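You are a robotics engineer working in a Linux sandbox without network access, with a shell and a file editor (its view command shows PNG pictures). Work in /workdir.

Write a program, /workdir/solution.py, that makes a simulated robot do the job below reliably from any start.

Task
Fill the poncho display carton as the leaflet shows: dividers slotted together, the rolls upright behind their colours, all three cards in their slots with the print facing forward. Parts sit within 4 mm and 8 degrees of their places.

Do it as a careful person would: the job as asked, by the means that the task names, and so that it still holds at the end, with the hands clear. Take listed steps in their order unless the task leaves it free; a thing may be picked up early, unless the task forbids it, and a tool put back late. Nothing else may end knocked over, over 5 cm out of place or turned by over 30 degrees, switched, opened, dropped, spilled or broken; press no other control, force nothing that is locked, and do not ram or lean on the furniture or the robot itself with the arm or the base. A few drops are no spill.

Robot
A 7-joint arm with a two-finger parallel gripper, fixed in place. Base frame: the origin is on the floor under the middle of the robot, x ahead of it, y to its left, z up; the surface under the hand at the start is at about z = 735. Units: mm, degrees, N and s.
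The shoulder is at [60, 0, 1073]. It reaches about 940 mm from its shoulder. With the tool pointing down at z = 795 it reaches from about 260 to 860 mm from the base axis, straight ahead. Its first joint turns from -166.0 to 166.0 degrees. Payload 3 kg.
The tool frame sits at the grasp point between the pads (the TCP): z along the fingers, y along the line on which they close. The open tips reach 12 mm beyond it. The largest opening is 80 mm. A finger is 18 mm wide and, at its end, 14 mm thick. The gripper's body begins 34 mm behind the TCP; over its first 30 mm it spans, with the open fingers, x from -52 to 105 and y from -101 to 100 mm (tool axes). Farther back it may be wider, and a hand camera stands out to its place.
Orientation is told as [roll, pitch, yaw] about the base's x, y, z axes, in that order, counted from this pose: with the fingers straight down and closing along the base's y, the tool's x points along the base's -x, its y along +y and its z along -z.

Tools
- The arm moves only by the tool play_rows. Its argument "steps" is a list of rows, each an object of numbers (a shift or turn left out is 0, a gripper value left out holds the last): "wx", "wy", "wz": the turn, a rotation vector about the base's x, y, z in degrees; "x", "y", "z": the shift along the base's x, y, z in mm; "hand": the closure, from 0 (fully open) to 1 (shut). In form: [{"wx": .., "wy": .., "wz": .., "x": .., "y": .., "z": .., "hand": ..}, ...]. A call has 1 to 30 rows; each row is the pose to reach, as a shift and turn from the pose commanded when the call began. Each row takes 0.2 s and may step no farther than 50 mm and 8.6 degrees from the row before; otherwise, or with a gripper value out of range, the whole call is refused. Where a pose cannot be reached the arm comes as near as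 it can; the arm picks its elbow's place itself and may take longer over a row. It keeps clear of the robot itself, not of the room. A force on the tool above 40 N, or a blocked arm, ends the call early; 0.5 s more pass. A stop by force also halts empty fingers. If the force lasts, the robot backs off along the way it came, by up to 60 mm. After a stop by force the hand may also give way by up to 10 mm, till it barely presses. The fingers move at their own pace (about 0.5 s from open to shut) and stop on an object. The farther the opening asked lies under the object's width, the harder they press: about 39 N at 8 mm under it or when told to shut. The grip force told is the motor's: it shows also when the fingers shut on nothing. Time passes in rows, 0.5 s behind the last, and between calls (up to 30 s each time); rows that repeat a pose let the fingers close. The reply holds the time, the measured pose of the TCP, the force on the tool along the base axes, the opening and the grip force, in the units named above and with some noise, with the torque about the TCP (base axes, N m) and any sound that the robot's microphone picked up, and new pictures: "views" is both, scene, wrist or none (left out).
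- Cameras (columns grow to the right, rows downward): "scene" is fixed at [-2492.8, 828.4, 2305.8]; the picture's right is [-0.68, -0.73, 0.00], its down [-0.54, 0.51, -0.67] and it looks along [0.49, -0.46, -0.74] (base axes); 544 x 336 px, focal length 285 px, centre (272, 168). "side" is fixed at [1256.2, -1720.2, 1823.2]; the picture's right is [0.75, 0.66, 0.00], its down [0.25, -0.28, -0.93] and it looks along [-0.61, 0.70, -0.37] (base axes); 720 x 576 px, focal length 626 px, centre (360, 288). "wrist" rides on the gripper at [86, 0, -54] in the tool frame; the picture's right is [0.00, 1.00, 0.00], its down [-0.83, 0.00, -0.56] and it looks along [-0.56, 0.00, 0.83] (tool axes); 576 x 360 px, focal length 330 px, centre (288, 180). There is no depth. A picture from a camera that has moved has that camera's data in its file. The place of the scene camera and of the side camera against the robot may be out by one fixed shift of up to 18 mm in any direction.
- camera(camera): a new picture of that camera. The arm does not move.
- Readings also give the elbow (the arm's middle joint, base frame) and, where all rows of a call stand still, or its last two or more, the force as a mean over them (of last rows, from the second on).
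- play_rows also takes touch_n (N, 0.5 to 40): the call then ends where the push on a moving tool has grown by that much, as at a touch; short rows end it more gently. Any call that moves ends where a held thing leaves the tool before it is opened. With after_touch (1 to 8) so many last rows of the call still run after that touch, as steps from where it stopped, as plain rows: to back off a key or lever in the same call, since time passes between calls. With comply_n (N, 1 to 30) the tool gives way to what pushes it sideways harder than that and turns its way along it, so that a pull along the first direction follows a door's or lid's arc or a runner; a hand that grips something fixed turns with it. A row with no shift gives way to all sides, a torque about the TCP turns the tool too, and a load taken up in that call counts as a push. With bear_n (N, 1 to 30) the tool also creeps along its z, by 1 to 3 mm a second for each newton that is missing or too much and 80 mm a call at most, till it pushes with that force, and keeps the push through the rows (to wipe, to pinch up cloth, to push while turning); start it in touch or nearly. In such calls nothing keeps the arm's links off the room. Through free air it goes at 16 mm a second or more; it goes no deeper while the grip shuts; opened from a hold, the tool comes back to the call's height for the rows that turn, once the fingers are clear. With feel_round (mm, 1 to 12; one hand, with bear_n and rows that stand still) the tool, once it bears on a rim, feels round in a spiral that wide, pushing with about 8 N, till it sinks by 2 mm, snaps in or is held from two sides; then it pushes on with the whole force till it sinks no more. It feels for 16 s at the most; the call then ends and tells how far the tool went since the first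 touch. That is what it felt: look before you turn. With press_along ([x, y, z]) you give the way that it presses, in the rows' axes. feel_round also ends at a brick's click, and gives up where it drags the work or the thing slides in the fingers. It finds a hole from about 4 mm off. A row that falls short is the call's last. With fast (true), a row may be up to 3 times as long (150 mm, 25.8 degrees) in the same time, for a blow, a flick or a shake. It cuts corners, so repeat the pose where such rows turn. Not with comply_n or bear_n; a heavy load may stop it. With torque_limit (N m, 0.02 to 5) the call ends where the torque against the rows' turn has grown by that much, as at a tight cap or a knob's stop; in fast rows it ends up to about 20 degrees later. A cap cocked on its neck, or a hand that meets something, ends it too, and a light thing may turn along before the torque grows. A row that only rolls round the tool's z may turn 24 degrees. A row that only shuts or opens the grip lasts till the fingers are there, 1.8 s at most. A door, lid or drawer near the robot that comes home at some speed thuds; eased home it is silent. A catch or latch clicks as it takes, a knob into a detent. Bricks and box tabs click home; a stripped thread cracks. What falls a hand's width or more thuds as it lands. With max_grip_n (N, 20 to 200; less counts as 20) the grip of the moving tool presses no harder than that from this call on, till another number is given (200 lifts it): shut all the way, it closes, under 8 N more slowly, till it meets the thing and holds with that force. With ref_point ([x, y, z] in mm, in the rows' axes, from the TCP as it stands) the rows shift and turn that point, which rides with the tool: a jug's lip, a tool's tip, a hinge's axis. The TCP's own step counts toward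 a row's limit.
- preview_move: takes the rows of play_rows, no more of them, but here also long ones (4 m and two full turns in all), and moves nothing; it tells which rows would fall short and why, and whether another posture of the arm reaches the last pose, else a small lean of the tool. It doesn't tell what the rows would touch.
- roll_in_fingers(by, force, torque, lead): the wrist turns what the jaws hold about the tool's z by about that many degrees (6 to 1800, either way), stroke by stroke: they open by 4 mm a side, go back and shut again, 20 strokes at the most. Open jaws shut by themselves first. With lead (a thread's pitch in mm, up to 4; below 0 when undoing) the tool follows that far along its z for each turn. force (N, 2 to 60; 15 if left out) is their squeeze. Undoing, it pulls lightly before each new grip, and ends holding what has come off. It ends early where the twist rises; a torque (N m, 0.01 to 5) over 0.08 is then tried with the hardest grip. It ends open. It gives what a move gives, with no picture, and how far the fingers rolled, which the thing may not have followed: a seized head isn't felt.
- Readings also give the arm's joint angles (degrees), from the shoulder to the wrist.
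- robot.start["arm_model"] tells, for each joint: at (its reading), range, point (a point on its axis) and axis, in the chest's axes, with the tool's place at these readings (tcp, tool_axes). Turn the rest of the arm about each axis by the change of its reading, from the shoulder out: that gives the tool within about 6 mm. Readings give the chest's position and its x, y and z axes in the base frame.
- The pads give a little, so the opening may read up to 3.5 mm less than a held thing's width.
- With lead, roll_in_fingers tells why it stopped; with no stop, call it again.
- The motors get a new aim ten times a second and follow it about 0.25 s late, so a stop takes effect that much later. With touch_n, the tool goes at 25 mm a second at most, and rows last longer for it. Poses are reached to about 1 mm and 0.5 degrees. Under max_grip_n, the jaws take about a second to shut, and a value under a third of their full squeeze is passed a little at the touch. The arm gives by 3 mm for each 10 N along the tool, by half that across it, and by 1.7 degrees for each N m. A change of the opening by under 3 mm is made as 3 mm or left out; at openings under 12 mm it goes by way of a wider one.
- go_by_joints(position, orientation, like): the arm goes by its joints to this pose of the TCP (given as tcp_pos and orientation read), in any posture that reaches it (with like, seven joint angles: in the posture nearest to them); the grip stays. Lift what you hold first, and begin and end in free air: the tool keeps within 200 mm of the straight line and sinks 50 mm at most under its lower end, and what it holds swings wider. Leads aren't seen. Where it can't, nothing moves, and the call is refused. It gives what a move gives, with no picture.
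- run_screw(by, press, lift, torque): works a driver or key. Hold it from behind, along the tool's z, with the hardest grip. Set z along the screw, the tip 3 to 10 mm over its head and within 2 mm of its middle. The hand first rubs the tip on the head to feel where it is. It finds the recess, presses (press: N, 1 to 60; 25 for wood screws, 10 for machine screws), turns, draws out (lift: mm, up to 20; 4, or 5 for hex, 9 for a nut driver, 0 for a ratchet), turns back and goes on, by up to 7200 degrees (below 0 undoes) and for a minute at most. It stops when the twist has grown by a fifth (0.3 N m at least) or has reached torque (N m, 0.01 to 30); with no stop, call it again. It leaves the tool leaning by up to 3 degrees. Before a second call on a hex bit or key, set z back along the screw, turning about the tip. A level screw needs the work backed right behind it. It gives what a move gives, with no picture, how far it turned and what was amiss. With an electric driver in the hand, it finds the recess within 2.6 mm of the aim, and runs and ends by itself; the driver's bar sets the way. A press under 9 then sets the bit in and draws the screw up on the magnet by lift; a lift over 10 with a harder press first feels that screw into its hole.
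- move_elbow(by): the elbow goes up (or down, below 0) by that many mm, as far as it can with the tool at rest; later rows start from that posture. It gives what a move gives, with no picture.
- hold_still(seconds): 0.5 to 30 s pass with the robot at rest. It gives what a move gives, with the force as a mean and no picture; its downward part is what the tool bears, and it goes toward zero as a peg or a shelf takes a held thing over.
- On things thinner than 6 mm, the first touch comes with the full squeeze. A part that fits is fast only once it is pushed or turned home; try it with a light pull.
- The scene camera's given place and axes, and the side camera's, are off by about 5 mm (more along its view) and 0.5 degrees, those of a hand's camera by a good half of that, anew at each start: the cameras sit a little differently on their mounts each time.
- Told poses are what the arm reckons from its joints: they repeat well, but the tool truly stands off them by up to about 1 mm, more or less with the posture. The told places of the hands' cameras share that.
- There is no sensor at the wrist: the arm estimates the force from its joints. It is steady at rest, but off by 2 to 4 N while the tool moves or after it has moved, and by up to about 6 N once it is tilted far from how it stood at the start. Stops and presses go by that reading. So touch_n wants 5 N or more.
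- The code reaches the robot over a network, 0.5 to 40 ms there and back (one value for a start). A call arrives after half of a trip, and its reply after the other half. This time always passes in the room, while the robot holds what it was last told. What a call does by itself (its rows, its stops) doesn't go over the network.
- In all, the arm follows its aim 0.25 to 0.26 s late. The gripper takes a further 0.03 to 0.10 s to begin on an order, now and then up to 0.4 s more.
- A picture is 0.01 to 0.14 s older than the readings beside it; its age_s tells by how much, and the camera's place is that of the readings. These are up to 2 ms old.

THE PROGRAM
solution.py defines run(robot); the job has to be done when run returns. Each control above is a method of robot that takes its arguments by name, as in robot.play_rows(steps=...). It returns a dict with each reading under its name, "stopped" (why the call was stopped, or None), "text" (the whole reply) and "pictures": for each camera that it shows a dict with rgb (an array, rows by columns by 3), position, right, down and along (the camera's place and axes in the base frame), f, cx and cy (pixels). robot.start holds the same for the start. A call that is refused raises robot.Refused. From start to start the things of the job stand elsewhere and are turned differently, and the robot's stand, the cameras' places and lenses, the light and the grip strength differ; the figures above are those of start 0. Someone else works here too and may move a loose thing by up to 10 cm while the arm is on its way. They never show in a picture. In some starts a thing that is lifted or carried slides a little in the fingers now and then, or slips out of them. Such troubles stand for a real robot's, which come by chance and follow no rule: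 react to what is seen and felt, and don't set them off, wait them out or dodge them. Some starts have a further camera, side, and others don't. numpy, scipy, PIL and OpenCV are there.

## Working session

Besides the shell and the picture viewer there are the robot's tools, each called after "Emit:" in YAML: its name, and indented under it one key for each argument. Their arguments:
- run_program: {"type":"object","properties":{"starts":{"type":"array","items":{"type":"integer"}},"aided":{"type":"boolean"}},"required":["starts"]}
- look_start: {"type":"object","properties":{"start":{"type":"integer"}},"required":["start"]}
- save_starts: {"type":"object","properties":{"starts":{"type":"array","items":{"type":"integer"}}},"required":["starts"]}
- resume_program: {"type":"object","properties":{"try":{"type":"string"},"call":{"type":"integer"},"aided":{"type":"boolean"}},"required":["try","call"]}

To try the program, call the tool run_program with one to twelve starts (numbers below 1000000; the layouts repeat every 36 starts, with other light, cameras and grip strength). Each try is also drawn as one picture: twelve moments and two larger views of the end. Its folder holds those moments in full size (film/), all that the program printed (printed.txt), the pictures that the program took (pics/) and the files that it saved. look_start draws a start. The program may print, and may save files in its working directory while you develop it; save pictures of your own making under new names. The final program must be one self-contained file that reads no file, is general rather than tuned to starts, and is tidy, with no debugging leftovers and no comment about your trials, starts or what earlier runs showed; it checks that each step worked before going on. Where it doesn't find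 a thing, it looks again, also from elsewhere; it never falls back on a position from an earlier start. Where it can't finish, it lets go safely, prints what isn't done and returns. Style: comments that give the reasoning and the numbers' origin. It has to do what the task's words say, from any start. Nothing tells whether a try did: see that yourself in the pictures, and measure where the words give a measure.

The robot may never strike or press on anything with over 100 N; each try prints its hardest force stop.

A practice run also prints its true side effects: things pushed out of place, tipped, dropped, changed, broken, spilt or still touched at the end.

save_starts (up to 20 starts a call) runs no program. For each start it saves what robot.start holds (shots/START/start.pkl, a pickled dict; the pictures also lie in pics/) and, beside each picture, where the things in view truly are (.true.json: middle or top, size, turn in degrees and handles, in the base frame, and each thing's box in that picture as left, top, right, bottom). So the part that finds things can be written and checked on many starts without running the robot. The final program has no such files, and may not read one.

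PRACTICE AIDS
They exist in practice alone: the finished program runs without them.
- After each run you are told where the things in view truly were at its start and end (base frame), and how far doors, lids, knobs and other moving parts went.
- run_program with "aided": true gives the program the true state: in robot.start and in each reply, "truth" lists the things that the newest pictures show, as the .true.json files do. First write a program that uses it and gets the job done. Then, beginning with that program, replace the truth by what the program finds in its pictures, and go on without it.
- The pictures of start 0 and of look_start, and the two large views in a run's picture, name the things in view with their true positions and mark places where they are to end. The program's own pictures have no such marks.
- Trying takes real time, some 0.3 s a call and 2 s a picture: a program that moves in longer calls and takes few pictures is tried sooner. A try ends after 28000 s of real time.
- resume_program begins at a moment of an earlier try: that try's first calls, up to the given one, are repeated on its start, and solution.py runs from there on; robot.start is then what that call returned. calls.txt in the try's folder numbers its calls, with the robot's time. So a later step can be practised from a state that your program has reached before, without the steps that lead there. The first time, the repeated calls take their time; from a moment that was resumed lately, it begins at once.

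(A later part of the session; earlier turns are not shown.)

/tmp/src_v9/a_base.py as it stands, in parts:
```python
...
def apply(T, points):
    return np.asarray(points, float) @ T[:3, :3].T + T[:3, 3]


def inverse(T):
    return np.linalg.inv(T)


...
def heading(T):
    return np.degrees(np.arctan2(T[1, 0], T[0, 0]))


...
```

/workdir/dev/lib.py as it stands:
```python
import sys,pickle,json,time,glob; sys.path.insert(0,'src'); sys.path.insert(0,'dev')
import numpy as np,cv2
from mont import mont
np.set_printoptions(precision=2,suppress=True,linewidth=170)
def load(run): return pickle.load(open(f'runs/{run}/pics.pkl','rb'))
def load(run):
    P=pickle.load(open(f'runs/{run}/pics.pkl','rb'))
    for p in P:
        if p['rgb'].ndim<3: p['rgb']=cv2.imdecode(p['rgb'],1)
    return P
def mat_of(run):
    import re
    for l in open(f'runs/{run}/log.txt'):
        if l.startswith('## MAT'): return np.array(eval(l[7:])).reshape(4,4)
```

```bash
cd /workdir; python3 dev/rec.py 028 | sed 's/|[-.,0-9]*)/)/g' | cut -c1-1900
```

```text
028_start128 797 
  DROP bl@38 =bl-0 
  DROP fl@78 F31(-47,55,74|0,-.9,-.4)0.76 F36(-47,54,74|0,-.9,-.4)0.81 R@114(w0 o16 g-8,44 b100 z0,.4,-.9) L0 S-2:-0 F45(-112,272,28|0,1,0)0.76 =fl-0 =ls38 MISSED L17 =ls20 MISSED L-1 =ls20 MISSED L-1 =ls21 MISSED L1 =ls20 MISSED L-0 =ls20 MISSED L-1 =ls20 MISSED L0 =ls21 MISSED <314 ['go', 'swing'] the held thing left the tool; the commanded pose i> T@314[it slipped out of the fingers] F85(-169,-37,1|0,-1,0)0.69 F90(-170,-37,1|0,-1,0)0.73 P@348(43,43) short(-12,-12,2) F98(-167,-33,1|0,-1,0)0.68 P@375(43,43) short(-19,-19,2) F106(-166,-25,1|0,1,0)0.67 P@402(-15,55) F114(-173,2,1|0,-1,0)0.71 P@429(51,30) short(-9,-5,2) F122(-168,7,1|.1,1,0)0.69 P@456(-15,55) F130(-159,50,0|-.2,-1,0)0.72 P@482(-30,52) F138(-147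,84,0|.3,1,0)0.78 P@508(-48,28) F146(-164,101,1|-.6,-.8,0)0.73 P@534(-27,15) F154(-176,110,1|-.7,-.7,0)0.75 R@560(w30 o26 g-69,44 b93 z.8,-.2,-.5) L-3 S-1:-0 F163(-69,277,28|0,-1,0)0.70 =ls46 MISSED L8 =ls28 MISSED L9 =ls18 MISSED L-1 =ls20 MISSED L-2 =ls20 MISSED L2 =ls19 MISSED L-2 =ls20 MISSED L2 =ls20 MISSED L0 =ls19 MISSED L-1 =ls19 MISSED L0 =ls19 MISSED L-1 =ls46 MISSED L-4 T@797[the left short divider does not go into its slot] !!<run_path>.Trouble: the left short divider does not go into its slot
028_start130 1998 =bl-0 =fl10 
  DROP ls@90 F32(-98,286,13|0,-1,0)0.79 F37(-98,287,12|0,-1,0)0.83 P@125(-55,-0) F45(-137,276,12|-.4,.9,0)0.72 P@151(-39,-39) F53(-147,258,13|-.8,.7,0)0.64 P@177(-15,-56) F61(-146,232,13|1,-.2,0)0.63 R@203(w55 o36 g-72,21 b82 z.6,-.1,-.8) SCOOP MISSED F70(-135,231,13|1,-.2,0)0.68 P@235(-14,-54) F78(-150,185,7|-1,.3,0)0.75 P@261(-9,-16) F86(-151,183,0|-1,.2,0)0.73 P@287(-32,-9) F94(-175,184,0|1,-.2,0)0.82 R@313(w0 o16 g-65,35 b100 z1,.1,0) REFUSED <330 ['go', 'swing'] the held thing left the tool; the commanded pose i> T@330[it slipped out of the fingers] F103(-5,-26,46|-.1,-1,.3)0.47 F108(28,23,33|0,1,0)0.48 F113(-23,22,33|0,-1,0)0.47 F118(27,10,34|0,-1,0)0.48 F123(-215,337,93|-.5,.8,-.2)0.53 F128(-40,248,47|.8,0,.6)0.59 R@398(w55 o56 g-69,44 b93 z.4,-.6,-.7) SCOOP MISSED F137(-39,238,47|.8,-.1,.6)0.55 F142(-39,238,47|.8,-.1,.6)0.58 R@440(w55 o56 g69,44 b93 z.3,-.6,-.8) SCOOP MISSED F151(-37,227,48|.8,-.2,.6)0.65 R@472(w45 o54 g54,44 b100 z0,-.5,-.9) L6 S1:6 F160(-68,278,28|0,-1,0)0.67 =ls0 
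  DROP ms@561 =ms-0 
  DROP rs@601 F183(-24,273,13|0,1,0)0.81 F188(-24,274,13|0,-1,0)0.86 P@636(-55,-0) F196(-61,262,12|-.4,.9,0)0.70 P@662(-54,-15) F204(-94,239,12|-.8,.6,0)0.67 P@688(-49,-29) F212(-136,220,13|-.5,.9,0)0.72 P@714(-39,-39) F220(-139,205,11|-.9,.5,.1)0.75 R@740(w30 o26 g72,21 b82 z.8,-.3,-.6) L2 S2:2 F229(19,274,76|0,0,1)0.67 R@805(w0 o16 g-65,21 b100 z0,0,-1) L-1 S3:-1 F238(20,273,77|0,0,1)0.61 R@870(w0 o16 g65,35 b100 z0,0,-1) L0 S1:0 F247(23,275,77|0,0,1)0.60 R@931(w0 o16 g-65,21 b100 z0,0,-1) L-0 S3:-1 F256(19,274,76|0,0,-1)0.64 R@1000(w0 o16 g-65,21 b100 z0,0,-1) L0 S0:0 F265(18,273,77|0,0,-1)0.63 R@1057(w0 o16 g-65,21 b100 z0,0,-1) L-0 S2:-1 F274(19,274,76|0,0,-1)0.66 R@1120(w0 o16 g65,35 b100 z0,0,-1) L-1 S2:-1 F283(19,274,76|0,0,1)0.65 R@1183(w0 o16 g65,35 b100 z0,0,-1) L0 S2:-2 F292(20,276,77|-.1,0,-1)0.60 F297(23,275,77|-.1,0,-1)0.64 R@1258(w0 o16 g65,35 b100 z-.1,0,-1) L-0 S2:0 F306(20,275,76|-.1,0,-1)0.60 R@1323(w0 o16 g65,35 b100 z-.1,0,-1) L-0 S1:-0 F315(18,276,78|0,0,1)0.59 F320(21,275,74|0,0,1)0.67 R@1394(w0 o16 g65,35 b100 z0,0,-1) L-3 S2:-3 F329(20,275,76|0,0,1)0.62 R@1459(w0 o16 g65,35 b100 z0,0,-1) L-2 S3:-2 F338(19,275,76|0,0,1)0.67 R@1526(w0 o16 g-65,21 b100 z0,0,-1) L-1 S2:-1 F347(20,275,73|-.1,0,-1)0.61 R@1591(w0 o16 g-65,21 b100 z-.1,0,-1) L-4 S2:-4 F356(20,275,77|0,0,-1)0.64 R@1654(w0 o16 g65,35 b100 z0,0,-1) L0 S4:0 F365(19,273,76|0,0,1)0.63 R@1725(w0 o16 g65,35 b100 z0,0,-1) L-0 S2:-0 F374(18,275,72|0,0,1)0.60 R@1790(w0 o16 g-65,21 b100 z0,0,-1) L-5 S2:-6 F383(21,274,75|-.1,0,-1)0.61 R@1855(w0 o16 g-65,21 b100 z-.1,0,-1) L-2 S2:-2 F392(23,273,77|0,0,1)0.62 R@1922(w0 o16 g65,35 b100 z0,0,-1) <1930 ['pick_up', '<genexpr>'] stopped in row 1: the force on the tool passed its> SCOOP MISSED F401(23,273,76|0,0,1)0.62 R@1950(w0 o16 g65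,21 b100 z0,0,-1) L-0 S2:-0 T@1998[the right short divider could not be brought back into its ] !!<run_path>.Stuck: the 
028_start131 708 =bl-0 
  DROP fl@61 F28(-92,276,26|0,-1,0)0.73 F33(-92,275,26|0,1,0)0.78 R@96(w45 o42 g-87,44 b100 z-.1,-.3,-.9) L4 S1:10 F42(-112,262,27|0,1,0)0.76 =fl-1 
  DROP ls@186 F58(-73,166,26|-.5,-.9,0)0.60 R@212(w15 o16 g-8,44 b100 z0,0,-1) L-1 S1:-1 F67(-69,273,28|0,1,0)0.63 =ls-0 
  DROP ms@300 F83(-69,228,12|.2,1,0)0.75 F88(-69,228,12|-.2,-1,0)0.78 P@336(-57,-0) F96(-81,237,12|-.7,-.7,0)0.70 P@362(-39,-39) F104(-80,237,12|.7,.7,0)0.70 P@388(-39,-39) T@392[the arm was stopped in row 3: the force on the tool changed] F111(-81,237,12|-.7,-.7,0)0.73 F116(-82,237,12|.7,.7,0)0.75 P@421(-48,-28) F124(-82,236,12|-.7,-.7,0)0.72 P@447(-57,15) <454 ['restand', 'push'] stopped in row 15: the force on the tool passed it> F132(-121,245,12|-.6,-.8,0)0.64 P@474(-28,-49) F140(-147,203,11|.6,.8,.1)0.65 P@500(-0,-35) F148(-156,184,9|.7,.7,.1)0.65 P@526(8,-15) F156(-157,179,9|.8,.6,.1)0.67 R@552(w55 o36 g-69,58 b48 z.5,-.2,-.9) SCOOP MISSED F165(-155,177,8|-.7,-.7,-.1)0.68 P@584(-9,15) F173(-161,177,7|-.8,-.6,-.1)0.68 R@610(w55 o56 g-65,48 b94 z.6,0,-.8) L2 S0:6 F182(-26,275,28|0,1,0)0.68 =ms-0 =rs0
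028_start132 1888 
  DROP bl@51 F31(-188,276,1|0,-1,0)0.61 F36(-188,276,1|0,-1,0)0.67 P@86(-30,0) F44(-190,275,-2|0,-1,0)0.64 P@112(-30,0) F52(-196,276,-2|0,1,0)0.52 F57(-195,276,-3|0,-1,0)0.55 P@148(-30,0) F65(-208,277,-6|-.1,-1,0)0.63 R@174(w30 o26 g-71,51 b82 z1,-.1,-.2) REFUSED L1 S1:5 F74(-155,276,28|0,1,0)0.66 =bl-0 =fl-0 
  DROP ls@286 =ls-0 =ms-0 
  DROP rs@351 F107(-27,275,13|0,-1,0)0.83 F112(-27,275,12|0,-1,0)0.89 P@386(-55,0) F120(-68,266,12|.4,-.9,0)0.66 P@412(-55,-15) F128(-96,243,12|-.8,.7,0)0.65 P@438(-49,-29) F136(-138,220,12|-.5,.9,0)0.70 P@464(-39,-39) F144(-139,206,11|-.9,.5,.1)0.72 R@490(w30 o26 g-72,21 b82 z.8,-.3,-.6) L1 S1:2 F153(20,275,76|0,0,1)0.61 R@551(w0 o16 g65,35 b100 z0,0,-1) L-1 S-1:1 F162(19,274,77|0,0,-1)0.60 R@608(w0 o16 g65,35 b100 z0,0,-1) L0 S-1:4 F171(16,272,71|0,0,1)0.58 F176(18,272,77|0,0,1)0.65 R@673(w0 o16 g65,35 b100 z0,0,-1) L0 S-1:3 F185(18,270,77|0,0,1)0.63 R@726(w0 o16 g65,35 b100 z0,0,-1) L0 S-0:3 F194(18,272,77|0,0,1)0.62 R@783(w0 o16 g-65,21 b100 z0,0,-1) L0 S6:12 L0 S-0:1 F203(15,273,77|-.1,0,1)0.62 R@895(w0 o16 g-65,21 b100 z.1,0,-1) L-0 S-1:2 F212(18,274,76|0,0,1)0.63 R@948(w0 o16 g65,35 b100 z0,0,-1) L-1 S-0:4 F221(18,268,77|0,0,1)0.62 R@1005(w0 o16 g65,35 b100 z0,0,-1) L-0 S-0:2 F230(18,274,77|0,0,1)0.64 R@1062(w0 o16 g65,35 b100 z0,0,-1) L0 S-0:4 F239(18,273,77|0,0,1)0.64 R@1119(w0 o16 g65,35 b100 z0,0,-1) L-0 S-1:3 F248(18,273,77|0,0,1)0.62 R@1172(w0 o16 g65,35 b100 z0,0,-1) L-0 S6:11 L-1 S-1:3 F257(19,273,77|0,0,-1)0.61 R@1280(w0 o16 g-65,21 b100 z0,0,-1) L-0 S7:10 L-2 S0:0 F266(19,271,77|0,0,1)0.63 R@1394(w0 o16 g65,35 b100 z0,0,-1) L0 S0:2 F275(18,268,77|0,0,1)0.64 R@1451(w0 o16 g-65,21 b100 z0,0,-1) L-1 S0:-0 F284(18,274,77|0,0,1)0.63 R@1512(w0 o16 g-65,21 b100 z0,0,-1) L-2 S6:9 L-3 S-1:-0 F293(23,270,76|0,0,1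)0.62 R@1622(w0 o16 g65,35 b100 z0,0,-1) L-1 S1:-0 F302(18,274,77|0,0,1)0.63 R@1683(w0 o16 g-65,21 b100 z0,0,-1) L-1 S-1:-0 F311(12,275,77|-.1,0,1)0.61 R@1738(w0 o16 g65,35 b100 z.1,0,-1) L-0 S6:12 L-1 S-1:1 F320(13,273,76|-.1,0,1)0.64 R@1848(w0 o16 g65,35 b100 z.1,0,-1) L-0 S-0:-0 T@1888[the right short divider could not be brought back into its ] !!<run_path>.Stuck: the right short divider could not be brought back into its stand
028_start133 1645 =bl-0 =fl-0 
  DROP ls@84 =ls8 
  DROP ms@130 F39(-48,66,65|-.8,-.5,0)0.67 F44(-48,66,64|.8,.5,0)0.72 R@166(w15 o80 g-65,21 b100 z.7,.7,-.3) REFUSED L0 S-2:5 F53(-88,388,69|-.1,-.4,.9)0.50 F58(-32,273,77|-.1,0,1)0.53 R@226(w0 o16 g65,35 b100 z.1,0,-1) L0 S0:-0 F67(-28,274,75|.1,0,1)0.53 F72(-28,275,75|.1,0,1)0.56 R@295(w30 o26 g-8,44 b100 z.5,-.9,0) SCOOP MISSED F83(-71,434,70|.1,.2,1)0.52 F88(-31,274,73|-.1,0,1)0.55 R@342(w0 o16 g-65,21 b100 z.1,0,-1) L-4 S-1:-4 F97(-24,275,73|0,0,1)0.59 F102(-24,275,73|0,0,1)0.62 R@409(w30 o26 g38,44 b100 z.5,-.9,0) SCOOP MISSED CARTON MOVED F114(-79,434,70|.1,.2,1)0.53 F119(-31,275,76|.1,0,-1)0.55 R@459(w0 o16 g-65,21 b100 z.1,0,-1) L-2 S-1:-1 F128(-28,274,76|-.1,0,-1)0.51 F133(-28,274,75|.1,0,1)0.53 R@524(w15 o50 g-23,44 b100 z.2,-.9,-.3) SCOOP MISSED CARTON MOVED F145(-73,435,70|.1,.2,1)0.52 F150(-31,274,71|-.1,0,1)0.59 R@574(w0 o16 g-65,21 b100 z.1,0,-1) L-6 S-0:-6 F159(-65,390,70|-.1,-.4,.9)0.53 F164(-28,274,76|0,0,1)0.58 R@639(w0 o16 g65,35 b100 z0,0,-1) L-1 S0:-1 F173(-22,274,76|.1,0,1)0.59 F178(-22,274,77|.1,0,1)0.61 R@708(w0 o16 g-54,44 b100 z0,1,0) REFUSED T@725[the arm was short of its aim] REFUSED F187(-61,281,11|.8,-.6,0)0.59 F192(-60,282,12|-.8,.6,0)0.63 P@756(-49,-29) F200(-95,262,11|.8,-.6,0)0.57 F205(-94,261,11|-.8,.7,0)0.60 P@792(-49,-29) F213(-133,239,11|.5,-.9,0)0.71 P@818(-39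,-39) F221(-141,225,11|.9,-.5,0)0.72 P@844(-15,-26) F229(-154,203,10|.9,-.5,0)0.74 R@870(w30 o80 g-69,5 b81 z.3,-.6,-.7) SCOOP MISSED F238(-161,196,7|-.9,.4,0)0.77 R@901(w55 o56 g-54,5 b82 z0,-.3,-.9) SCOOP MISSED F247(-163,186,6|1,-.2,0)0.79 R@933(w30 o26 g72,35 b82 z.8,-.3,-.5) L-4 S0:-5 F256(-28,276,75|0,0,1)0.52 F261(-28,276,76|.1,0,1)0.54 R@1000(w0 o16 g54,44 b100 z0,1,0) REFUSED T@1017[the arm was short of its aim] REFUSED F270(-65,283,10|-.8,.6,0)0.64 F275(-65,282,11|.8,-.6,0)0.67 P@1048(-39,-39) F283(-99,247,11|.7,-.7,0)0.68 P@1074(-49,-28) F291(-122,215,11|.9,-.3,
028_start134 789 =bl0 
  DROP fl@61 F28(-18,53,44|0,.9,.4)0.65 F33(-18,54,45|0,.9,.4)0.74 R@97(w45 o54 g-98,21 b100 z-.4,-.3,-.9) REFUSED L-4 S1:-1 F42(-113,276,27|0,1,0)0.72 =fl-0 
  DROP ls@185 F58(-50,274,26|0,-1,0)0.54 F63(-50,274,27|0,1,0)0.59 R@220(w55 o36 g-79,48 b48 z.2,-.4,-.9) L1 S1:6 F72(-70,263,27|0,-1,0)0.61 =ls-0 F87(-23,265,12|-.1,1,0)0.69 F92(-22,265,12|-.1,1,0)0.72 P@331(-28,-49) F100(-35,226,13|.4,-.9,0)0.73 P@357(-54,-15) F108(-61,204,13|.9,-.5,-.1)0.74 P@383(-51,-30) F116(-62,202,12|-.9,.4,.1)0.74 P@409(-52,-30) F124(-88,181,8|.8,-.6,-.1)0.75 P@436(-50,-29) F132(-97,173,7|.9,-.4,-.1)0.77 P@462(-52,-30) F140(-107,166,0|-.9,.3,0)0.71 P@488(-41,-41) short(39,39,2) F148(-107,165,0|.9,-.3,0)0.70 P@515(-19,-11) F156(-113,161,-0|1,-.3,0)0.63 P@542(-52,-30) short(21,12,1) F164(-127,155,0|-1,.2,0)0.71 P@569(-53,-31) F172(-128,154,0|1,-.2,0)0.70 P@596(-32,0) F180(-132,153,0|1,-.2,0)0.70 P@622(-31,0) F188(-157,153,1|1,-.1,0)0.71 P@648(-15,55) F196(-152,171,0|.8,-.6,0)0.74 P@674(-29,-17) F204(-168,157,1|-.7,.8,0)0.68 R@700(w55 o56 g-65,8 b93 z.5,-.2,-.8) SCOOP MISSED F213(-182,173,0|-.3,.9,0)0.66 P@730(58,-15) <737 ['restand', 'push'] stopped in row 15: the force on the tool passed it> F221(-182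,180,0|.7,-.7,0)0.74 R@757(w0 o16 g65,8 b93 z1,-.3,0) REFUSED T@759[the arm was short of its aim] F228(-182,179,1|.7,-.7,0)0.79 F233(-182,179,1|.7,-.7,0)0.80 R@787(w0 o16 g-65,8 b93 z1,-.3,0) REFUSED T@789[the arm was short of its aim] !!<run_path>.Trouble: the arm was short of its aim
028_start135 296 
  DROP bl@34 F22(-221,357,59|.1,1,-.2)0.52 F27(-159,402,109|-.1,-.1,1)0.50 F32(-153,401,108|-.1,-.1,1)0.52 F37(-135,415,109|0,0,1)0.54 F42(-138,414,108|0,0,1)0.59 F47(-140,417,109|0,0,1)0.57 R@110(w0 o16 g-8,44 b100 z1,0,0) SCOOP MISSED F56(-127,422,101|.1,0,-1)0.52 F61(-120,419,107|-.1,0,1)0.62 R@152(w15 o26 g-87,44 b100 z-.8,.3,-.6) SCOOP MISSED F70(-125,417,88|.1,0,-1)0.53 F75(-14,467,98|0,.5,.9)0.56 R@194(w0 o16 g-8,44 b100 z1,0,0) REFUSED SCOOP MISSED F84(-211,512,102|.9,.1,.3)0.54 F89(-25,430,20|-1,0,0)0.48 F94(-35,431,22|-1,0,0)0.42 F99(-214,472,62|-.1,1,-.3)0.43 F104(-213,516,60|0,.9,-.4)0.54 F109(-207,517,65|.1,.7,-.7)0.46 F114(-174,284,87|-.6,.5,-.6)0.53 F119(-216,499,22|-.1,-1,.2)0.42 T@296[the back long divider was not found] !!<run_path>.Stuck: the back long divider was not found
028_start136 1070 
  DROP bl@34 F22(-187,277,1|0,-1,0)0.62 F27(-186,277,1|0,-1,0)0.68 P@69(-30,-0) F35(-195,276,-2|0,1,0)0.58 F40(-195,277,-2|0,-1,0)0.59 P@105(-30,0) short(20,0,2) F48(-200,276,-3|-.1,1,0)0.64 R@132(w45 o30 g-102,58 b41 z.9,.1,-.5) ENTRY(-3,-3,2) SCOOP MISSED F57(-200,276,-3|-.1,1,0)0.63 R@158(w45 o30 g87,58 b50 z.8,-.1,-.5) ENTRY(-5,-3,3) SCOOP MISSED F66(-201,276,-3|-.1,1,0)0.64 R@184(w45 o54 g-87,58 b50 z.8,-.1,-.5) ENTRY(-6,-4,4) SCOOP MISSED F75(-201,276,-3|-.1,1,0)0.63 R@210(w45 o30 g71,58 b45 z.8,.1,-.5) ENTRY(-4,-4,2) SCOOP MISSED F84(-201,277,-3|.1,-1,0)0.63 R@236(w45 o54 g-102,58 b48 z.8,-.1,-.5) ENTRY(-5,-3,3) SCOOP MISSED F93(-201,275,-3|.1,-1,0)0.63 R@262(w55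 o36 g-55,58 b50 z.8,-.1,-.7) ENTRY(-5,-3,3) SCOOP MISSED F102(-201,275,-3|.1,-1,0)0.62 R@288(w45 o54 g-71,58 b45 z.8,.1,-.5) ENTRY(-4,-5,3) SCOOP MISSED F113(-200,276,-2|.1,-1,0)0.62 R@318(w45 o30 g-102,58 b47 z.8,-.3,-.6) ENTRY(-6,-3,3) SCOOP MISSED F122(-201,275,-3|-.1,1,0)0.64 R@344(w55 o36 g87,58 b50 z.7,.2,-.7) ENTRY(-3,-4,3) SCOOP MISSED F133(-200,276,-3|.1,-1,0)0.62 R@374(w55 o56 g87,58 b50 z.7,.2,-.7) ENTRY(-3,-4,4) SCOOP MISSED F142(-201,277,-3|-.1,1,0)0.63 R@400(w55 o56 g-55,58 b45 z.8,0,-.7) ENTRY(-4,-4,4) SCOOP MISSED F151(-200,276,-3|.1,-1,0)0.64 R@426(w45 o54 g102,58 b43 z.8,.2,-.5) REFUSED ENTRY(-3,-5,3) SCOOP MISSED F160(-201,275,-3|-.1,1,0)0.63 R@452(w55 o36 g71,58 b48 z.7,-.2,-.7) ENTRY(-6,-3,5) SCOOP MISSED F169(-201,276,-3|-.1,1,0)0.63 P@478(-26,-15) F177(-205,274,-4|.2,-1,0)0.67 R@504(w15 o16 g87,51 b82 z1,.2,0) REFUSED ENTRY(-23,-33,32) SCOOP MISSED T@512[the arm was short of its aim] F186(-206,275,-4|-.2,1,-.1)0.69 F191(-205,275,-5|.2,-1,0)0.71 R@541(w15 o50 g87,51 b82 z1,.2,-.1) REFUSED ENTRY(-2,-3,0) L3 S1:7 F200(-155,273,28|0,1,0)0.76 =bl-0 =fl-0 
  DROP ls@654 F221(-76,175,28|-.5,-.8,0)0.60 R@680(w0 o16 g-8,44 b100 z0,0,-1) L0 S0:6 F230(-69,274,28|0,-1,0)0.67 =ls-0 =ms-0 
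  DROP rs@790 F251(-64,168,8|.8,.6,.1)0.83 P@816(-48,-28) F259(-64,167,7|-.8,-.6,-.1)0.80 P@842(-53,-14) F267(-90,149,-0|.8,.6,0)0.83 P@869(-53,-14) F275(-117,145,1|-.9,-.5,0)0.76 P@896(-54,-15) short(15,4,1) F283(-144,136,0|-.9,-.5,0)0.76 P@923(-40,40) F291(-162,150,0|-.9,-.4,0)0.76 R@950(w55 o56 g-65,48 b94 z.5,-.2,-.8) SCOOP MISSED F300(-147,148,1|-.9,-.5,0)0.76 P@982(-26,-15) F308(-169,141,0|-.9,-.4,0)0.78 R@1008(w0 o16 g69,51 b81 z.9,-.3,0) REFUSED T@1010[the arm was short of its aim] F315(-170,141,1|-.9,-.4,0)0.78 F320(-170,142,0|-.9,-.4,0)0.82 R@1038(w0 o16 g69,51 b81 z.9,-.3,0) REFUSED T@1040[the arm was short of its aim] F327(-170,140,0|-.9,-.4,0)0.78 F332(-170,141,0|.9,.4,0)0.82 R@1068(w0 o16 g69,51 b81 z.9,-.3,0) REFUSED T@1070[the arm was short of its aim] !!<run_path>.Trouble: the arm was short of its aim
```

```bash
cd /workdir; grep -n "^## seated left\|^## track\|^## cal" runs/028_start128/log.txt | sed -n '1,22p' | cut -c1-110; grep "enter_slot.*PIC" runs/028_start128/log.txt | awk '{print $NF}' | tr '\n' ' '; python3 - <<'E'
import sys,glob,pickle,re; sys.path.insert(0,'dev')
from lib import *
exec(open('src/a_base.py').read())
P=pickle.load(open('runs/028_start128/pics.pkl','rb'))
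print()
for i,p in enumerate(P[:78]):
    if p['name']=='enter_slot' and i>50:
        B=inverse(p['bench']); T=B@p['tool']
        print(i,T[:3,3].round(1),T[:3,2].round(2),round(heading(p['bench']),1),[(o['name'][:2],apply(B,o['centre']).round(0).tolist(),o['yaw'],o['tilt'],o['foot_top_z']) for o in p['truth'] if 'short' in o['name']][:1],[apply(B,o['centre']).round(0)[:2].tolist() for o in p['truth'] if 'long' in o['name']])
E
```

```text
25:## cal 8 0.35 [0.47 0.33 4.62] [366.06 504.72 745.94] 44.76
71:## track 18 [-0.15 -0.09] -0.05
117:## track 22 [ 1.31 -1.03] -0.04
181:## track 24 [-0.18 -0.12] -0.14
216:## track 17 [-0.21  0.09] -0.10
245:## track 24 [ 1.46 -0.79] -0.24
252:## seated left_short_divider 0 -6 True 37.70 [-0.61 -1.05 37.7 ]
264:## track 24 [0.28 0.28] -0.17
271:## seated left_short_divider 0 -6 True 20.00 [-0.7  -0.07 20.  ]
283:## track 24 [0.1  0.18] -0.06
290:## seated left_short_divider -0.60 -6 True 19.80 [-0.76 -1.9  19.8 ]
302:## track 24 [0.63 0.34] 0.03
309:## seated left_short_divider 0.60 -6 True 21.20 [-0.23  0.98 21.2 ]
321:## track 24 [ 0.22 -0.03] -0.07
328:## seated left_short_divider 0 -6 True 19.70 [-0.72 -2.75 19.7 ]
340:## track 24 [ 0.13 -0.07] 0.04
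347:## seated left_short_divider -1.20 -6 True 19.90 [-1.92 -0.37 19.9 ]
359:## track 24 [ 0.36 -0.16] -0.05
366:## seated left_short_divider 1.20 -6 True 20.50 [ 0.88 -0.08 20.5 ]
378:## track 24 [ 0.3  -0.48] -0.00
385:## seated left_short_divider 0 -6 True 20.80 [-0.13  2.35 20.8 ]
407:## track 24 [0.14 0.2 ] -0.18
19 20 49 50 54 55 57 58 60 61 63 64 66 67 69 70 72 73 75 76 167 168 170 171 173 174 176 177 179 180 182 183 185 186 188 189 191 192 194 195 197 198 200 201 
54 [ -3.2  53.3 140.5] [ 0.09 -0.   -1.  ] 44.2 [('sh', [-2.0, 54.0, 132.0], -136.0, 5, [844.0, 913.0])] [[25.0, 2.0], [-28.0, 2.0]]
55 [-0.6 53.7 77.6] [ 0. -0. -1.] 44.2 [('sh', [2.0, 54.0, 70.0], -136.0, 17, [767.0, 865.0])] [[26.0, 1.0], [-28.0, 2.0]]
57 [ -4.7  52.8 158.5] [ 0.09  0.   -1.  ] 44.0 [('sh', [-2.0, 53.0, 152.0], -136.0, 19, [847.0, 949.0])] [[26.0, 1.0], [-28.0, 1.0]]
58 [-0.  53.5 77.6] [ 0.  0. -1.] 44.0 [('sh', [2.0, 54.0, 71.0], -136.0, 17, [768.0, 866.0])] [[26.0, 1.0], [-27.0, 1.0]]
60 [ -6.   53.3 157.5] [ 0.09  0.   -1.  ] 44.0 [('sh', [-3.0, 54.0, 151.0], -136.0, 19, [846.0, 948.0])] [[26.0, 1.0], [-27.0, 1.0]]
61 [-1.2 53.8 76.8] [-0.  0. -1.] 44.0 [('sh', [2.0, 55.0, 70.0], -136.0, 16, [768.0, 865.0])] [[27.0, 2.0], [-27.0, 1.0]]
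63 [ -3.   52.4 156.9] [ 0.08  0.   -1.  ] 44.0 [('sh', [-0.0, 53.0, 151.0], -136.0, 18, [846.0, 947.0])] [[26.0, 1.0], [-27.0, 1.0]]
64 [ 1.3 53.1 77.1] [ 0.  0. -1.] 44.0 [('sh', [4.0, 53.0, 71.0], -136.0, 17, [768.0, 866.0])] [[27.0, 0.0], [-27.0, 1.0]]
66 [ -7.   53.5 157.1] [ 0.09  0.   -1.  ] 43.9 [('sh', [-4.0, 54.0, 151.0], -136.0, 19, [846.0, 949.0])] [[26.0, 1.0], [-27.0, 1.0]]
67 [-2.4 52.9 76.1] [ 0. -0. -1.] 43.9 [('sh', [-0.0, 54.0, 70.0], -136.0, 16, [768.0, 865.0])] [[26.0, 1.0], [-27.0, 1.0]]
69 [ -4.3  54.5 156.9] [ 0.08 -0.   -1.  ] 44.0 [('sh', [-2.0, 55.0, 152.0], -136.0, 19, [846.0, 949.0])] [[26.0, 1.0], [-27.0, 1.0]]
70 [-0.1 54.9 76.2] [-0.  0. -1.] 44.0 [('sh', [3.0, 55.0, 71.0], -136.0, 17, [768.0, 866.0])] [[26.0, 2.0], [-28.0, 2.0]]
72 [ -4.2  51.9 156.2] [ 0.09 -0.   -1.  ] 43.9 [('sh', [-2.0, 53.0, 151.0], -136.0, 19, [846.0, 949.0])] [[26.0, 2.0], [-27.0, 2.0]]
73 [ 0.2 52.1 75.7] [ 0.  0. -1.] 43.9 [('sh', [2.0, 53.0, 71.0], -136.0, 17, [768.0, 866.0])] [[26.0, 1.0], [-27.0, 0.0]]
75 [ -2.3  53.2 156.1] [ 0.09  0.   -1.  ] 43.9 [('sh', [-0.0, 54.0, 151.0], -136.0, 19, [846.0, 949.0])] [[26.0, 2.0], [-27.0, 1.0]]
76 [ 2.5 53.2 76.1] [-0. -0. -1.] 43.9 [('sh', [4.0, 54.0, 71.0], -136.0, 17, [768.0, 866.0])] [[26.0, 1.0], [-27.0, 1.0]]
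```

```bash
cd /workdir; wc -l src/*.py; cat src/a_base.py
```

```text
  394 src/a_base.py
  146 src/b2_fallen.py
  100 src/b_find.py
  524 src/c_job.py
  394 src/d_mend.py
   41 src/z_dev.py
 1599 total
from collections import namedtuple
from contextlib import suppress
from functools import partial
from itertools import product
from operator import itemgetter

import cv2
import numpy as np
from scipy.optimize import least_squares
from scipy.spatial import cKDTree
from scipy.spatial.transform import Rotation

RIM = 63.0
TABLE_TO_MAT = 11.0
CAMERA_IN_TOOL = np.array([86.0, 0.0, -54.0])
CAMERA_TILT = 34.2
SHOULDER = np.array([60.0, 0.0, 1073.0])
WRIST_IN_TOOL = np.array([0.0, 0.0, -210.4])
STRETCH_LIMIT = 710.0
DOWN = np.diag([-1.0, 1.0, -1.0, 1.0])
first = itemgetter(0)


class Trouble(Exception):
    """A step did not work out; the text says which."""


class Lost(Trouble):
    """The held thing has left the fingers."""


class Stuck(Trouble):
    """Trying again would not help."""


# ---------------------------------------------------------------- geometry

def pose(x=0.0, y=0.0, z=0.0, rx=0.0, ry=0.0, rz=0.0):
    """A 4 x 4 pose: turned about x, y, z in that order (degrees), then shifted. Arrays give a stack."""
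    values = np.stack(np.broadcast_arrays(x, y, z, rx, ry, rz), -1)
    T = np.zeros((*values.shape[:-1], 4, 4))
    T[..., :3, :3] = Rotation.from_euler('xyz', values[..., 3:], degrees=True).as_matrix()
    T[..., :3, 3], T[..., 3, 3] = values[..., :3], 1.0
    return T


def apply(T, points):
    return np.asarray(points, float) @ T[:3, :3].T + T[:3, 3]


def inverse(T):
    return np.linalg.inv(T)


def unit(vector):
    return np.asarray(vector, float) / np.linalg.norm(vector)


def wrap(angle, middle=0.0):
    return (angle - middle + 180.0) % 360.0 - 180.0 + middle


def heading(T):
    return np.degrees(np.arctan2(T[1, 0], T[0, 0]))


def raised(T, by):
    return pose(z=by) @ T


def difference(start, goal):
    """The shift and the rotation vector (degrees) from one pose to another."""
    return goal[:3, 3] - start[:3, 3], Rotation.from_matrix(goal[:3, :3] @ start[:3, :3].T).as_rotvec(degrees=True)


def between(start, goal, part):
    shift, turn = difference(start, goal)
    T = pose(*(start[:3, 3] + part * shift))
    T[:3, :3] = Rotation.from_rotvec(part * turn, degrees=True).as_matrix() @ start[:3, :3]
    return T


def nearest_on_path(path, T):
    options = []
    for start, goal in zip(path, path[1:]):
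        way = goal[:3, 3] - start[:3, 3]
        options.append(between(start, goal, np.clip(way @ (T - start)[:3, 3] / (way @ way + 1e-9), 0, 1)))
    return min(options, key=lambda option: np.linalg.norm((option - T)[:3, 3]))


# ---------------------------------------------------------------- the arm

def wrist_of(tool):
    """How far the arm has to stretch for a tool pose, and the angles of the last two joints there."""
    x, y, z = (SHOULDER - tool[:3, 3]) @ tool[:3, :3] - WRIST_IN_TOOL
    aside = np.hypot(x, y) - 88.0
    stretch = np.hypot(aside, z)
    at_wrist = np.arccos(np.clip((392.8 ** 2 - 326.6 ** 2 + stretch ** 2) / (2 * 392.8 * stretch), -1, 1))
    return stretch, np.degrees(np.arctan2(aside, -z) - at_wrist) - 12.0, wrap(-np.degrees(np.arctan2(y, x)), -45.0)


def reachable(tool):
    stretch, sixth, seventh = wrist_of(tool)
    off_base = np.hypot(*apply(tool, WRIST_IN_TOOL)[:2]) > 240.0
    return off_base and 230.0 <= stretch <= STRETCH_LIMIT and -27.0 <= sixth <= 170.0 and -203.0 <= seventh <= 115.0


def within_reach(tool):
    """The pose, drawn toward the shoulder on its level as far as it takes to reach it."""
    inward = unit([*(SHOULDER - tool[:3, 3])[:2], 0.0])
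    for distance in range(0, 200, 5):
        nearer = pose(*(distance * inward)) @ tool
        if wrist_of(nearer)[0] <= STRETCH_LIMIT:
            break
    return nearer


def hand_boxes(opening):
    """The half of the hand on its +y side, as boxes in the tool frame (two corners of each)."""
    pad = opening / 2
    return np.array([((-9, pad, -8), (9, pad + 15, 12)), ((-11, pad, -34), (11, pad + 24, -8)),
                     ((-52, 0, -120), (33, 101, -34)), ((33, 0, -120), (105, 50, -38)),
                     ((-55, 0, -270), (55, 55, -120))])


def hand_corners(tool, opening):
    half = np.array([corner for box in hand_boxes(opening) for corner in product(*box.T)])
    return apply(tool, np.vstack([half, half * (1, -1, 1)]))


def room_for(tool, opening, points):
    """The least distance from the hand to some points."""
    seen = apply(inverse(tool), points)
    seen[:, 1] = np.abs(seen[:, 1])
    return min(np.linalg.norm(np.maximum(low - seen, seen - high).clip(0), axis=1).min()
               for low, high in hand_boxes(opening))


class Arm:
    """Moves the tool to poses given in the base frame and takes the wrist camera's pictures."""

    def __init__(self, robot):
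        self.robot = robot
        self.mount = np.eye(4)
        self.held_width = None
        self.note(robot.start)
        self.aim = self.tool

    def note(self, reply):
        self.reply = reply
        self.tool = pose(*reply['tcp_pos'], *reply['orientation']) @ DOWN
        self.opening = reply['gripper_width']
        self.stopped = reply.get('stopped')

    def check_hold(self):
        left = 'left the tool' in (self.stopped or '')
        if left:
            self.aim = self.tool
        if self.held_width is not None and (left or self.opening < 0.3 * self.held_width):
            self.held_width = None
            raise Lost('it slipped out of the fingers')

    def move(self, *path, step=40.0, opening=None, rest=0, **options):
        """Go through the poses in straight lines. False if the robot stopped on the way."""
        poses, last = [], self.aim
        for goal in path:
            shift, turn = difference(last, goal)
            count = int(max(np.linalg.norm(shift) / step, np.linalg.norm(turn) / 7.0)) + 1
            poses += [between(last, goal, part) for part in np.arange(1, count + 1) / count]
            last = goal
        poses += [last] * rest
        for index in range(0, len(poses), 30):
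            batch, rows = poses[index:index + 30], []
            for T in batch:
                values = np.concatenate(difference(self.aim, T)).tolist()
                rows.append(dict(zip(('x', 'y', 'z', 'wx', 'wy', 'wz'), values)))
                if opening is not None:
                    rows[-1]['hand'] = max(0.0, 1.0 - opening / 80.0)
            self.note(self.robot.play_rows(steps=rows, **options))
            self.aim = nearest_on_path([self.aim] + batch, self.tool) if self.stopped else batch[-1]
            if not self.stopped and np.linalg.norm((self.tool - self.aim)[:3, 3]) > 10.0:
                self.aim, self.stopped = self.tool, 'short of its aim'
            self.check_hold()
            if self.stopped:
                return False
        return True

    def swing(self, goal):
        """Go by the joints, through free air, into the posture with the elbow upright."""
        wrist = apply(goal, WRIST_IN_TOOL) - SHOULDER
        like = [np.degrees(np.arctan2(wrist[1], wrist[0])), 20, 0, 110, 0, 55, wrist_of(goal)[2]]
        turn = Rotation.from_matrix((goal @ DOWN)[:3, :3]).as_euler('xyz', degrees=True)
        try:
            self.note(self.robot.go_by_joints(position=goal[:3, 3].tolist(), orientation=turn.tolist(),
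                                              like=[float(angle) for angle in like]))
        except self.robot.Refused:
            log('REFUSED')
            long_way = abs(like[6] - wrist_of(self.aim)[2]) > 180
            return self.move(between(self.aim, goal, 0.5) @ pose(rz=180 * long_way), goal)
        self.aim = self.tool if self.stopped else goal
        self.check_hold()
        return not self.stopped

    def bear_down(self, shift):
        """Go sideways by a little while pressing down."""
        self.note(self.robot.play_rows(steps=[{'x': float(shift[0]), 'y': float(shift[1])}] * 2,
                                       bear_n=8, press_along=[0, 0, -1]))
        self.aim = self.tool
        self.check_hold()

    def set_jaws(self, opening, squeeze=200):
        """Open or shut at rest; such a row lasts until the fingers are there."""
        self.held_width = None
        if abs(self.opening - opening) > 1.0:
            self.move(rest=1, opening=opening, max_grip_n=squeeze)

    def grasp(self, width, squeeze):
        """Shut the jaws; True if they hold something of that width."""
        self.set_jaws(0, squeeze)
        if max(1.0, width - 4.0) < self.opening < width + 2.0:
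            self.held_width = self.opening
        return self.held_width is not None

    def view(self):
        return View(self.reply['pictures']['wrist'], self.tool, self.mount)

    def look(self):
        self.move(rest=2, views='wrist')
        return self.view()


# ---------------------------------------------------------------- pictures

class View:
    """One wrist picture, with the camera's pose in the base frame."""

    def __init__(self, picture, tool, mount):
        self.rgb = np.asarray(picture['rgb'], np.float32)
        self.focal = picture['f']
        self.centre = np.array([picture['cx'], picture['cy']]) - 0.5
        axes = np.array([picture['right'], picture['down'], picture['along']]).T
        self.told = pose(*apply(tool, CAMERA_IN_TOOL))
        self.told[:3, :3] = Rotation.from_matrix(axes).as_matrix()
        self.camera = self.told @ mount

    def project(self, points, camera=None):
        seen = apply(inverse(self.camera if camera is None else camera), points)
        return self.centre + self.focal * seen[..., :2] / np.maximum(seen[..., 2:], 1.0)

    def colours(self, points):
        """The colours at a grid of points; NaN outside the picture."""
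        pixels = self.project(points).astype(np.float32)
        flat = pixels.reshape(-1, pixels.shape[-2], 2)
        found = cv2.remap(self.rgb, flat[..., 0], flat[..., 1], cv2.INTER_LINEAR,
                          borderMode=cv2.BORDER_CONSTANT, borderValue=(np.nan,) * 3)
        return found.reshape(*pixels.shape[:-1], 3)

    def plan(self, frame, half_x, half_y, pitch):
        """The picture as a map of the frame's x-y plane: rows along x, columns along y."""
        x, y = (np.arange(-round(half / pitch), round(half / pitch) + 1) * pitch for half in (half_x, half_y))
        grid = np.stack([*np.meshgrid(x, y, indexing='ij'), np.zeros((len(x), len(y)))], -1)
        return self.colours(apply(frame, grid)), x, y

    def on_level(self, pixel, z):
        """Where the ray through a pixel meets the level z."""
        ray = self.camera[:3, :3] @ [*((np.asarray(pixel) - self.centre) / self.focal), 1.0]
        return self.camera[:3, 3] + ray * (z - self.camera[2, 3]) / ray[2]


def looking_at(target, yaw, distance, pitch=0.0):
    """The tool pose that has the target in the middle of the wrist picture."""
    tool = pose(rz=yaw) @ pose(ry=pitch) @ DOWN
    tilt = np.radians(CAMERA_TILT)
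    spot = CAMERA_IN_TOOL + distance * np.array([-np.sin(tilt), 0.0, np.cos(tilt)])
    tool[:3, 3] = target - tool[:3, :3] @ spot
    return tool


def shifted(image, rows, columns):
    """image[r + rows, c + columns] at each place r, c; 0 beyond the border."""
    move = np.float32([[1, 0, -columns], [0, 1, -rows]])
    return cv2.warpAffine(image, move, image.shape[1::-1])


def fall_along(view, frame, spots, across, along, channel, search):
    """Where one colour channel falls most steeply across a line, near each of the spots.

    Gives the offsets along `across` (mm) and the falls (log ratio), 0 where none is seen.
    """
    offsets = np.arange(-search - 1.5, search + 1.55, 0.1)
    grid = (spots[:, None, None] + np.linspace(-1, 1, 7)[:, None, None] * along + offsets[:, None] * across)
    level = view.colours(apply(frame, grid))[..., channel].mean(1)
    whole = np.isfinite(level).all(1)
    level = np.nan_to_num(level)
    slope = -np.gradient(cv2.GaussianBlur(level, (0, 1), 4.0, borderType=cv2.BORDER_REPLICATE), axis=1)
    best = 15 + slope[:, 15:-15].argmax(1)
    index = np.arange(len(spots))
    fall = np.log((level[index, best - 12] + 10) / (level[index, best + 12] + 10))
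    inside = (best > 15) & (best < len(offsets) - 16)
    return offsets[best], np.where(whole & inside, fall, 0.0)


# ---------------------------------------------------------------- the carton

RED, GREEN, BLUE = 0, 1, 2
WHITE_EDGE = 82.0
LINER_EDGE = 111.3
Edge = namedtuple('Edge', 'spots across channel')
RIM_EDGES = ([Edge([(side * WHITE_EDGE, v, RIM) for v in range(-105, 106, 10)], (side, 0, 0), BLUE) for side in (-1, 1)]
             + [Edge([(u, side * LINER_EDGE, RIM) for u in (-70, -60, -50, -40, -13, -4, 4, 13, 40, 50, 60, 70)],
                     (0, side, 0), RED) for side in (-1, 1)])
MAT_EDGES = [Edge([(-181.5, v, 0) for v in range(10, 401, 15)], (1, 0, 0), RED),
             Edge([(u, 415.0, 0) for u in range(-170, 101, 15)], (0, -1, 0), RED)]


def spot_carton(view, rim_z):
    """The best match of the rim's pattern in a picture: its score and the carton frame."""
    middle = view.on_level(view.centre, rim_z)
    best, pitch = (0.0, None), 2.0
    for yaw in range(0, 180, 2):
        frame = pose(*middle, rz=yaw)
        colours, x, y = view.plan(frame, 400, 400, pitch)
        level = np.log(colours + 10)
        blue, green = level[..., BLUE].copy(), level[..., GREEN] - level[..., RED]
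        score = np.inf
        for side in (-1, 1):
            white = np.clip(np.nan_to_num(blue - shifted(blue, 2 * side, 0)), -0.5, 0.5)
            white = cv2.dilate(cv2.blur(white, (105, 1)), np.ones((3, 1)))
            liner = np.clip(np.nan_to_num(green - shifted(green, 0, -2 * side)), -0.5, 0.5)
            liner = cv2.dilate(cv2.blur(liner, (1, 71)), np.ones((1, 3)))
            score = np.minimum(score, np.minimum(shifted(white, side * (WHITE_EDGE - 2) / pitch, 0),
                                                 shifted(liner, 0, side * (LINER_EDGE + 2) / pitch)))
        row, column = np.unravel_index(score.argmax(), score.shape)
        if score[row, column] > best[0]:
            carton = frame @ pose(x[row], y[column], -RIM)
            facing_away = carton[:2, 0] @ carton[:2, 3] > 0
            best = score[row, column], carton if facing_away else carton @ pose(rz=180)
    return best


def edge_marks(view, frame, edges, search):
    """Pixels seen on the edges, each with its edge's point and direction."""
    marks = []
    for spots, across, channel in edges:
        spots, across = np.array(spots, float), np.array(across)
        along = np.abs(across[[1, 0, 2]])
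        offset, fall = fall_along(view, frame, spots, across, 4.0 * along, channel, search)
        pixels = view.project(apply(frame, spots + offset[:, None] * across))
        marks += [(*pixel, *spot, *along) for pixel, spot in zip(pixels[fall > 0.25], spots[fall > 0.25])]
    return np.array(marks).reshape(-1, 8)


def mark_errors(view, camera, frame, marks):
    """How many pixels each mark lies beside its edge."""
    start = view.project(apply(frame, marks[:, 2:5]), camera)
    way = view.project(apply(frame, marks[:, 2:5] + marks[:, 5:]), camera) - start
    off = marks[:, :2] - start
    return (way[:, 0] * off[:, 1] - way[:, 1] * off[:, 0]) / np.linalg.norm(way, axis=1)


def fit_edges(view, frame, edges, searches, free_height=False):
    """The frame whose edges fit one picture, and how many marks agree with it.

    The count is that of the edges along x or of those along y, whichever is less.
    """
    for search in searches:
        marks = edge_marks(view, frame, edges, search)
        if len(marks) < 12:
            return frame, 0

        def moved(p):
            return frame @ pose(p[0], p[1], p[3] * free_height, rz=p[2])

        fit = least_squares(lambda p: np.r_[mark_errors(view, view.camera, moved(p), marks), 0.02 * p],
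                            np.zeros(4), loss='soft_l1', f_scale=0.3)
        frame = moved(fit.x)
    return frame, int(marks[np.abs(fit.fun[:-4]) < 0.8, 5:7].sum(0).min())


def fit_mount(views, cartons):
    """The camera's true place on its mount and the carton frame, from several views of the rim."""
    marks = [edge_marks(view, carton, RIM_EDGES, 1.5) for view, carton in zip(views, cartons)]

    def unpack(p):
        return pose(*p[:6]), cartons[0] @ pose(*p[6:9], rz=p[9])

    def errors(p):
        mount, carton = unpack(p)
        return np.concatenate([mark_errors(view, view.told @ mount, carton, seen)
                               for view, seen in zip(views, marks)])

    fit = least_squares(errors, np.zeros(10), loss='soft_l1', f_scale=0.3)
    fit = least_squares(errors, fit.x, loss='cauchy', f_scale=0.4)
    return *unpack(fit.x), np.median(np.abs(fit.fun))
```

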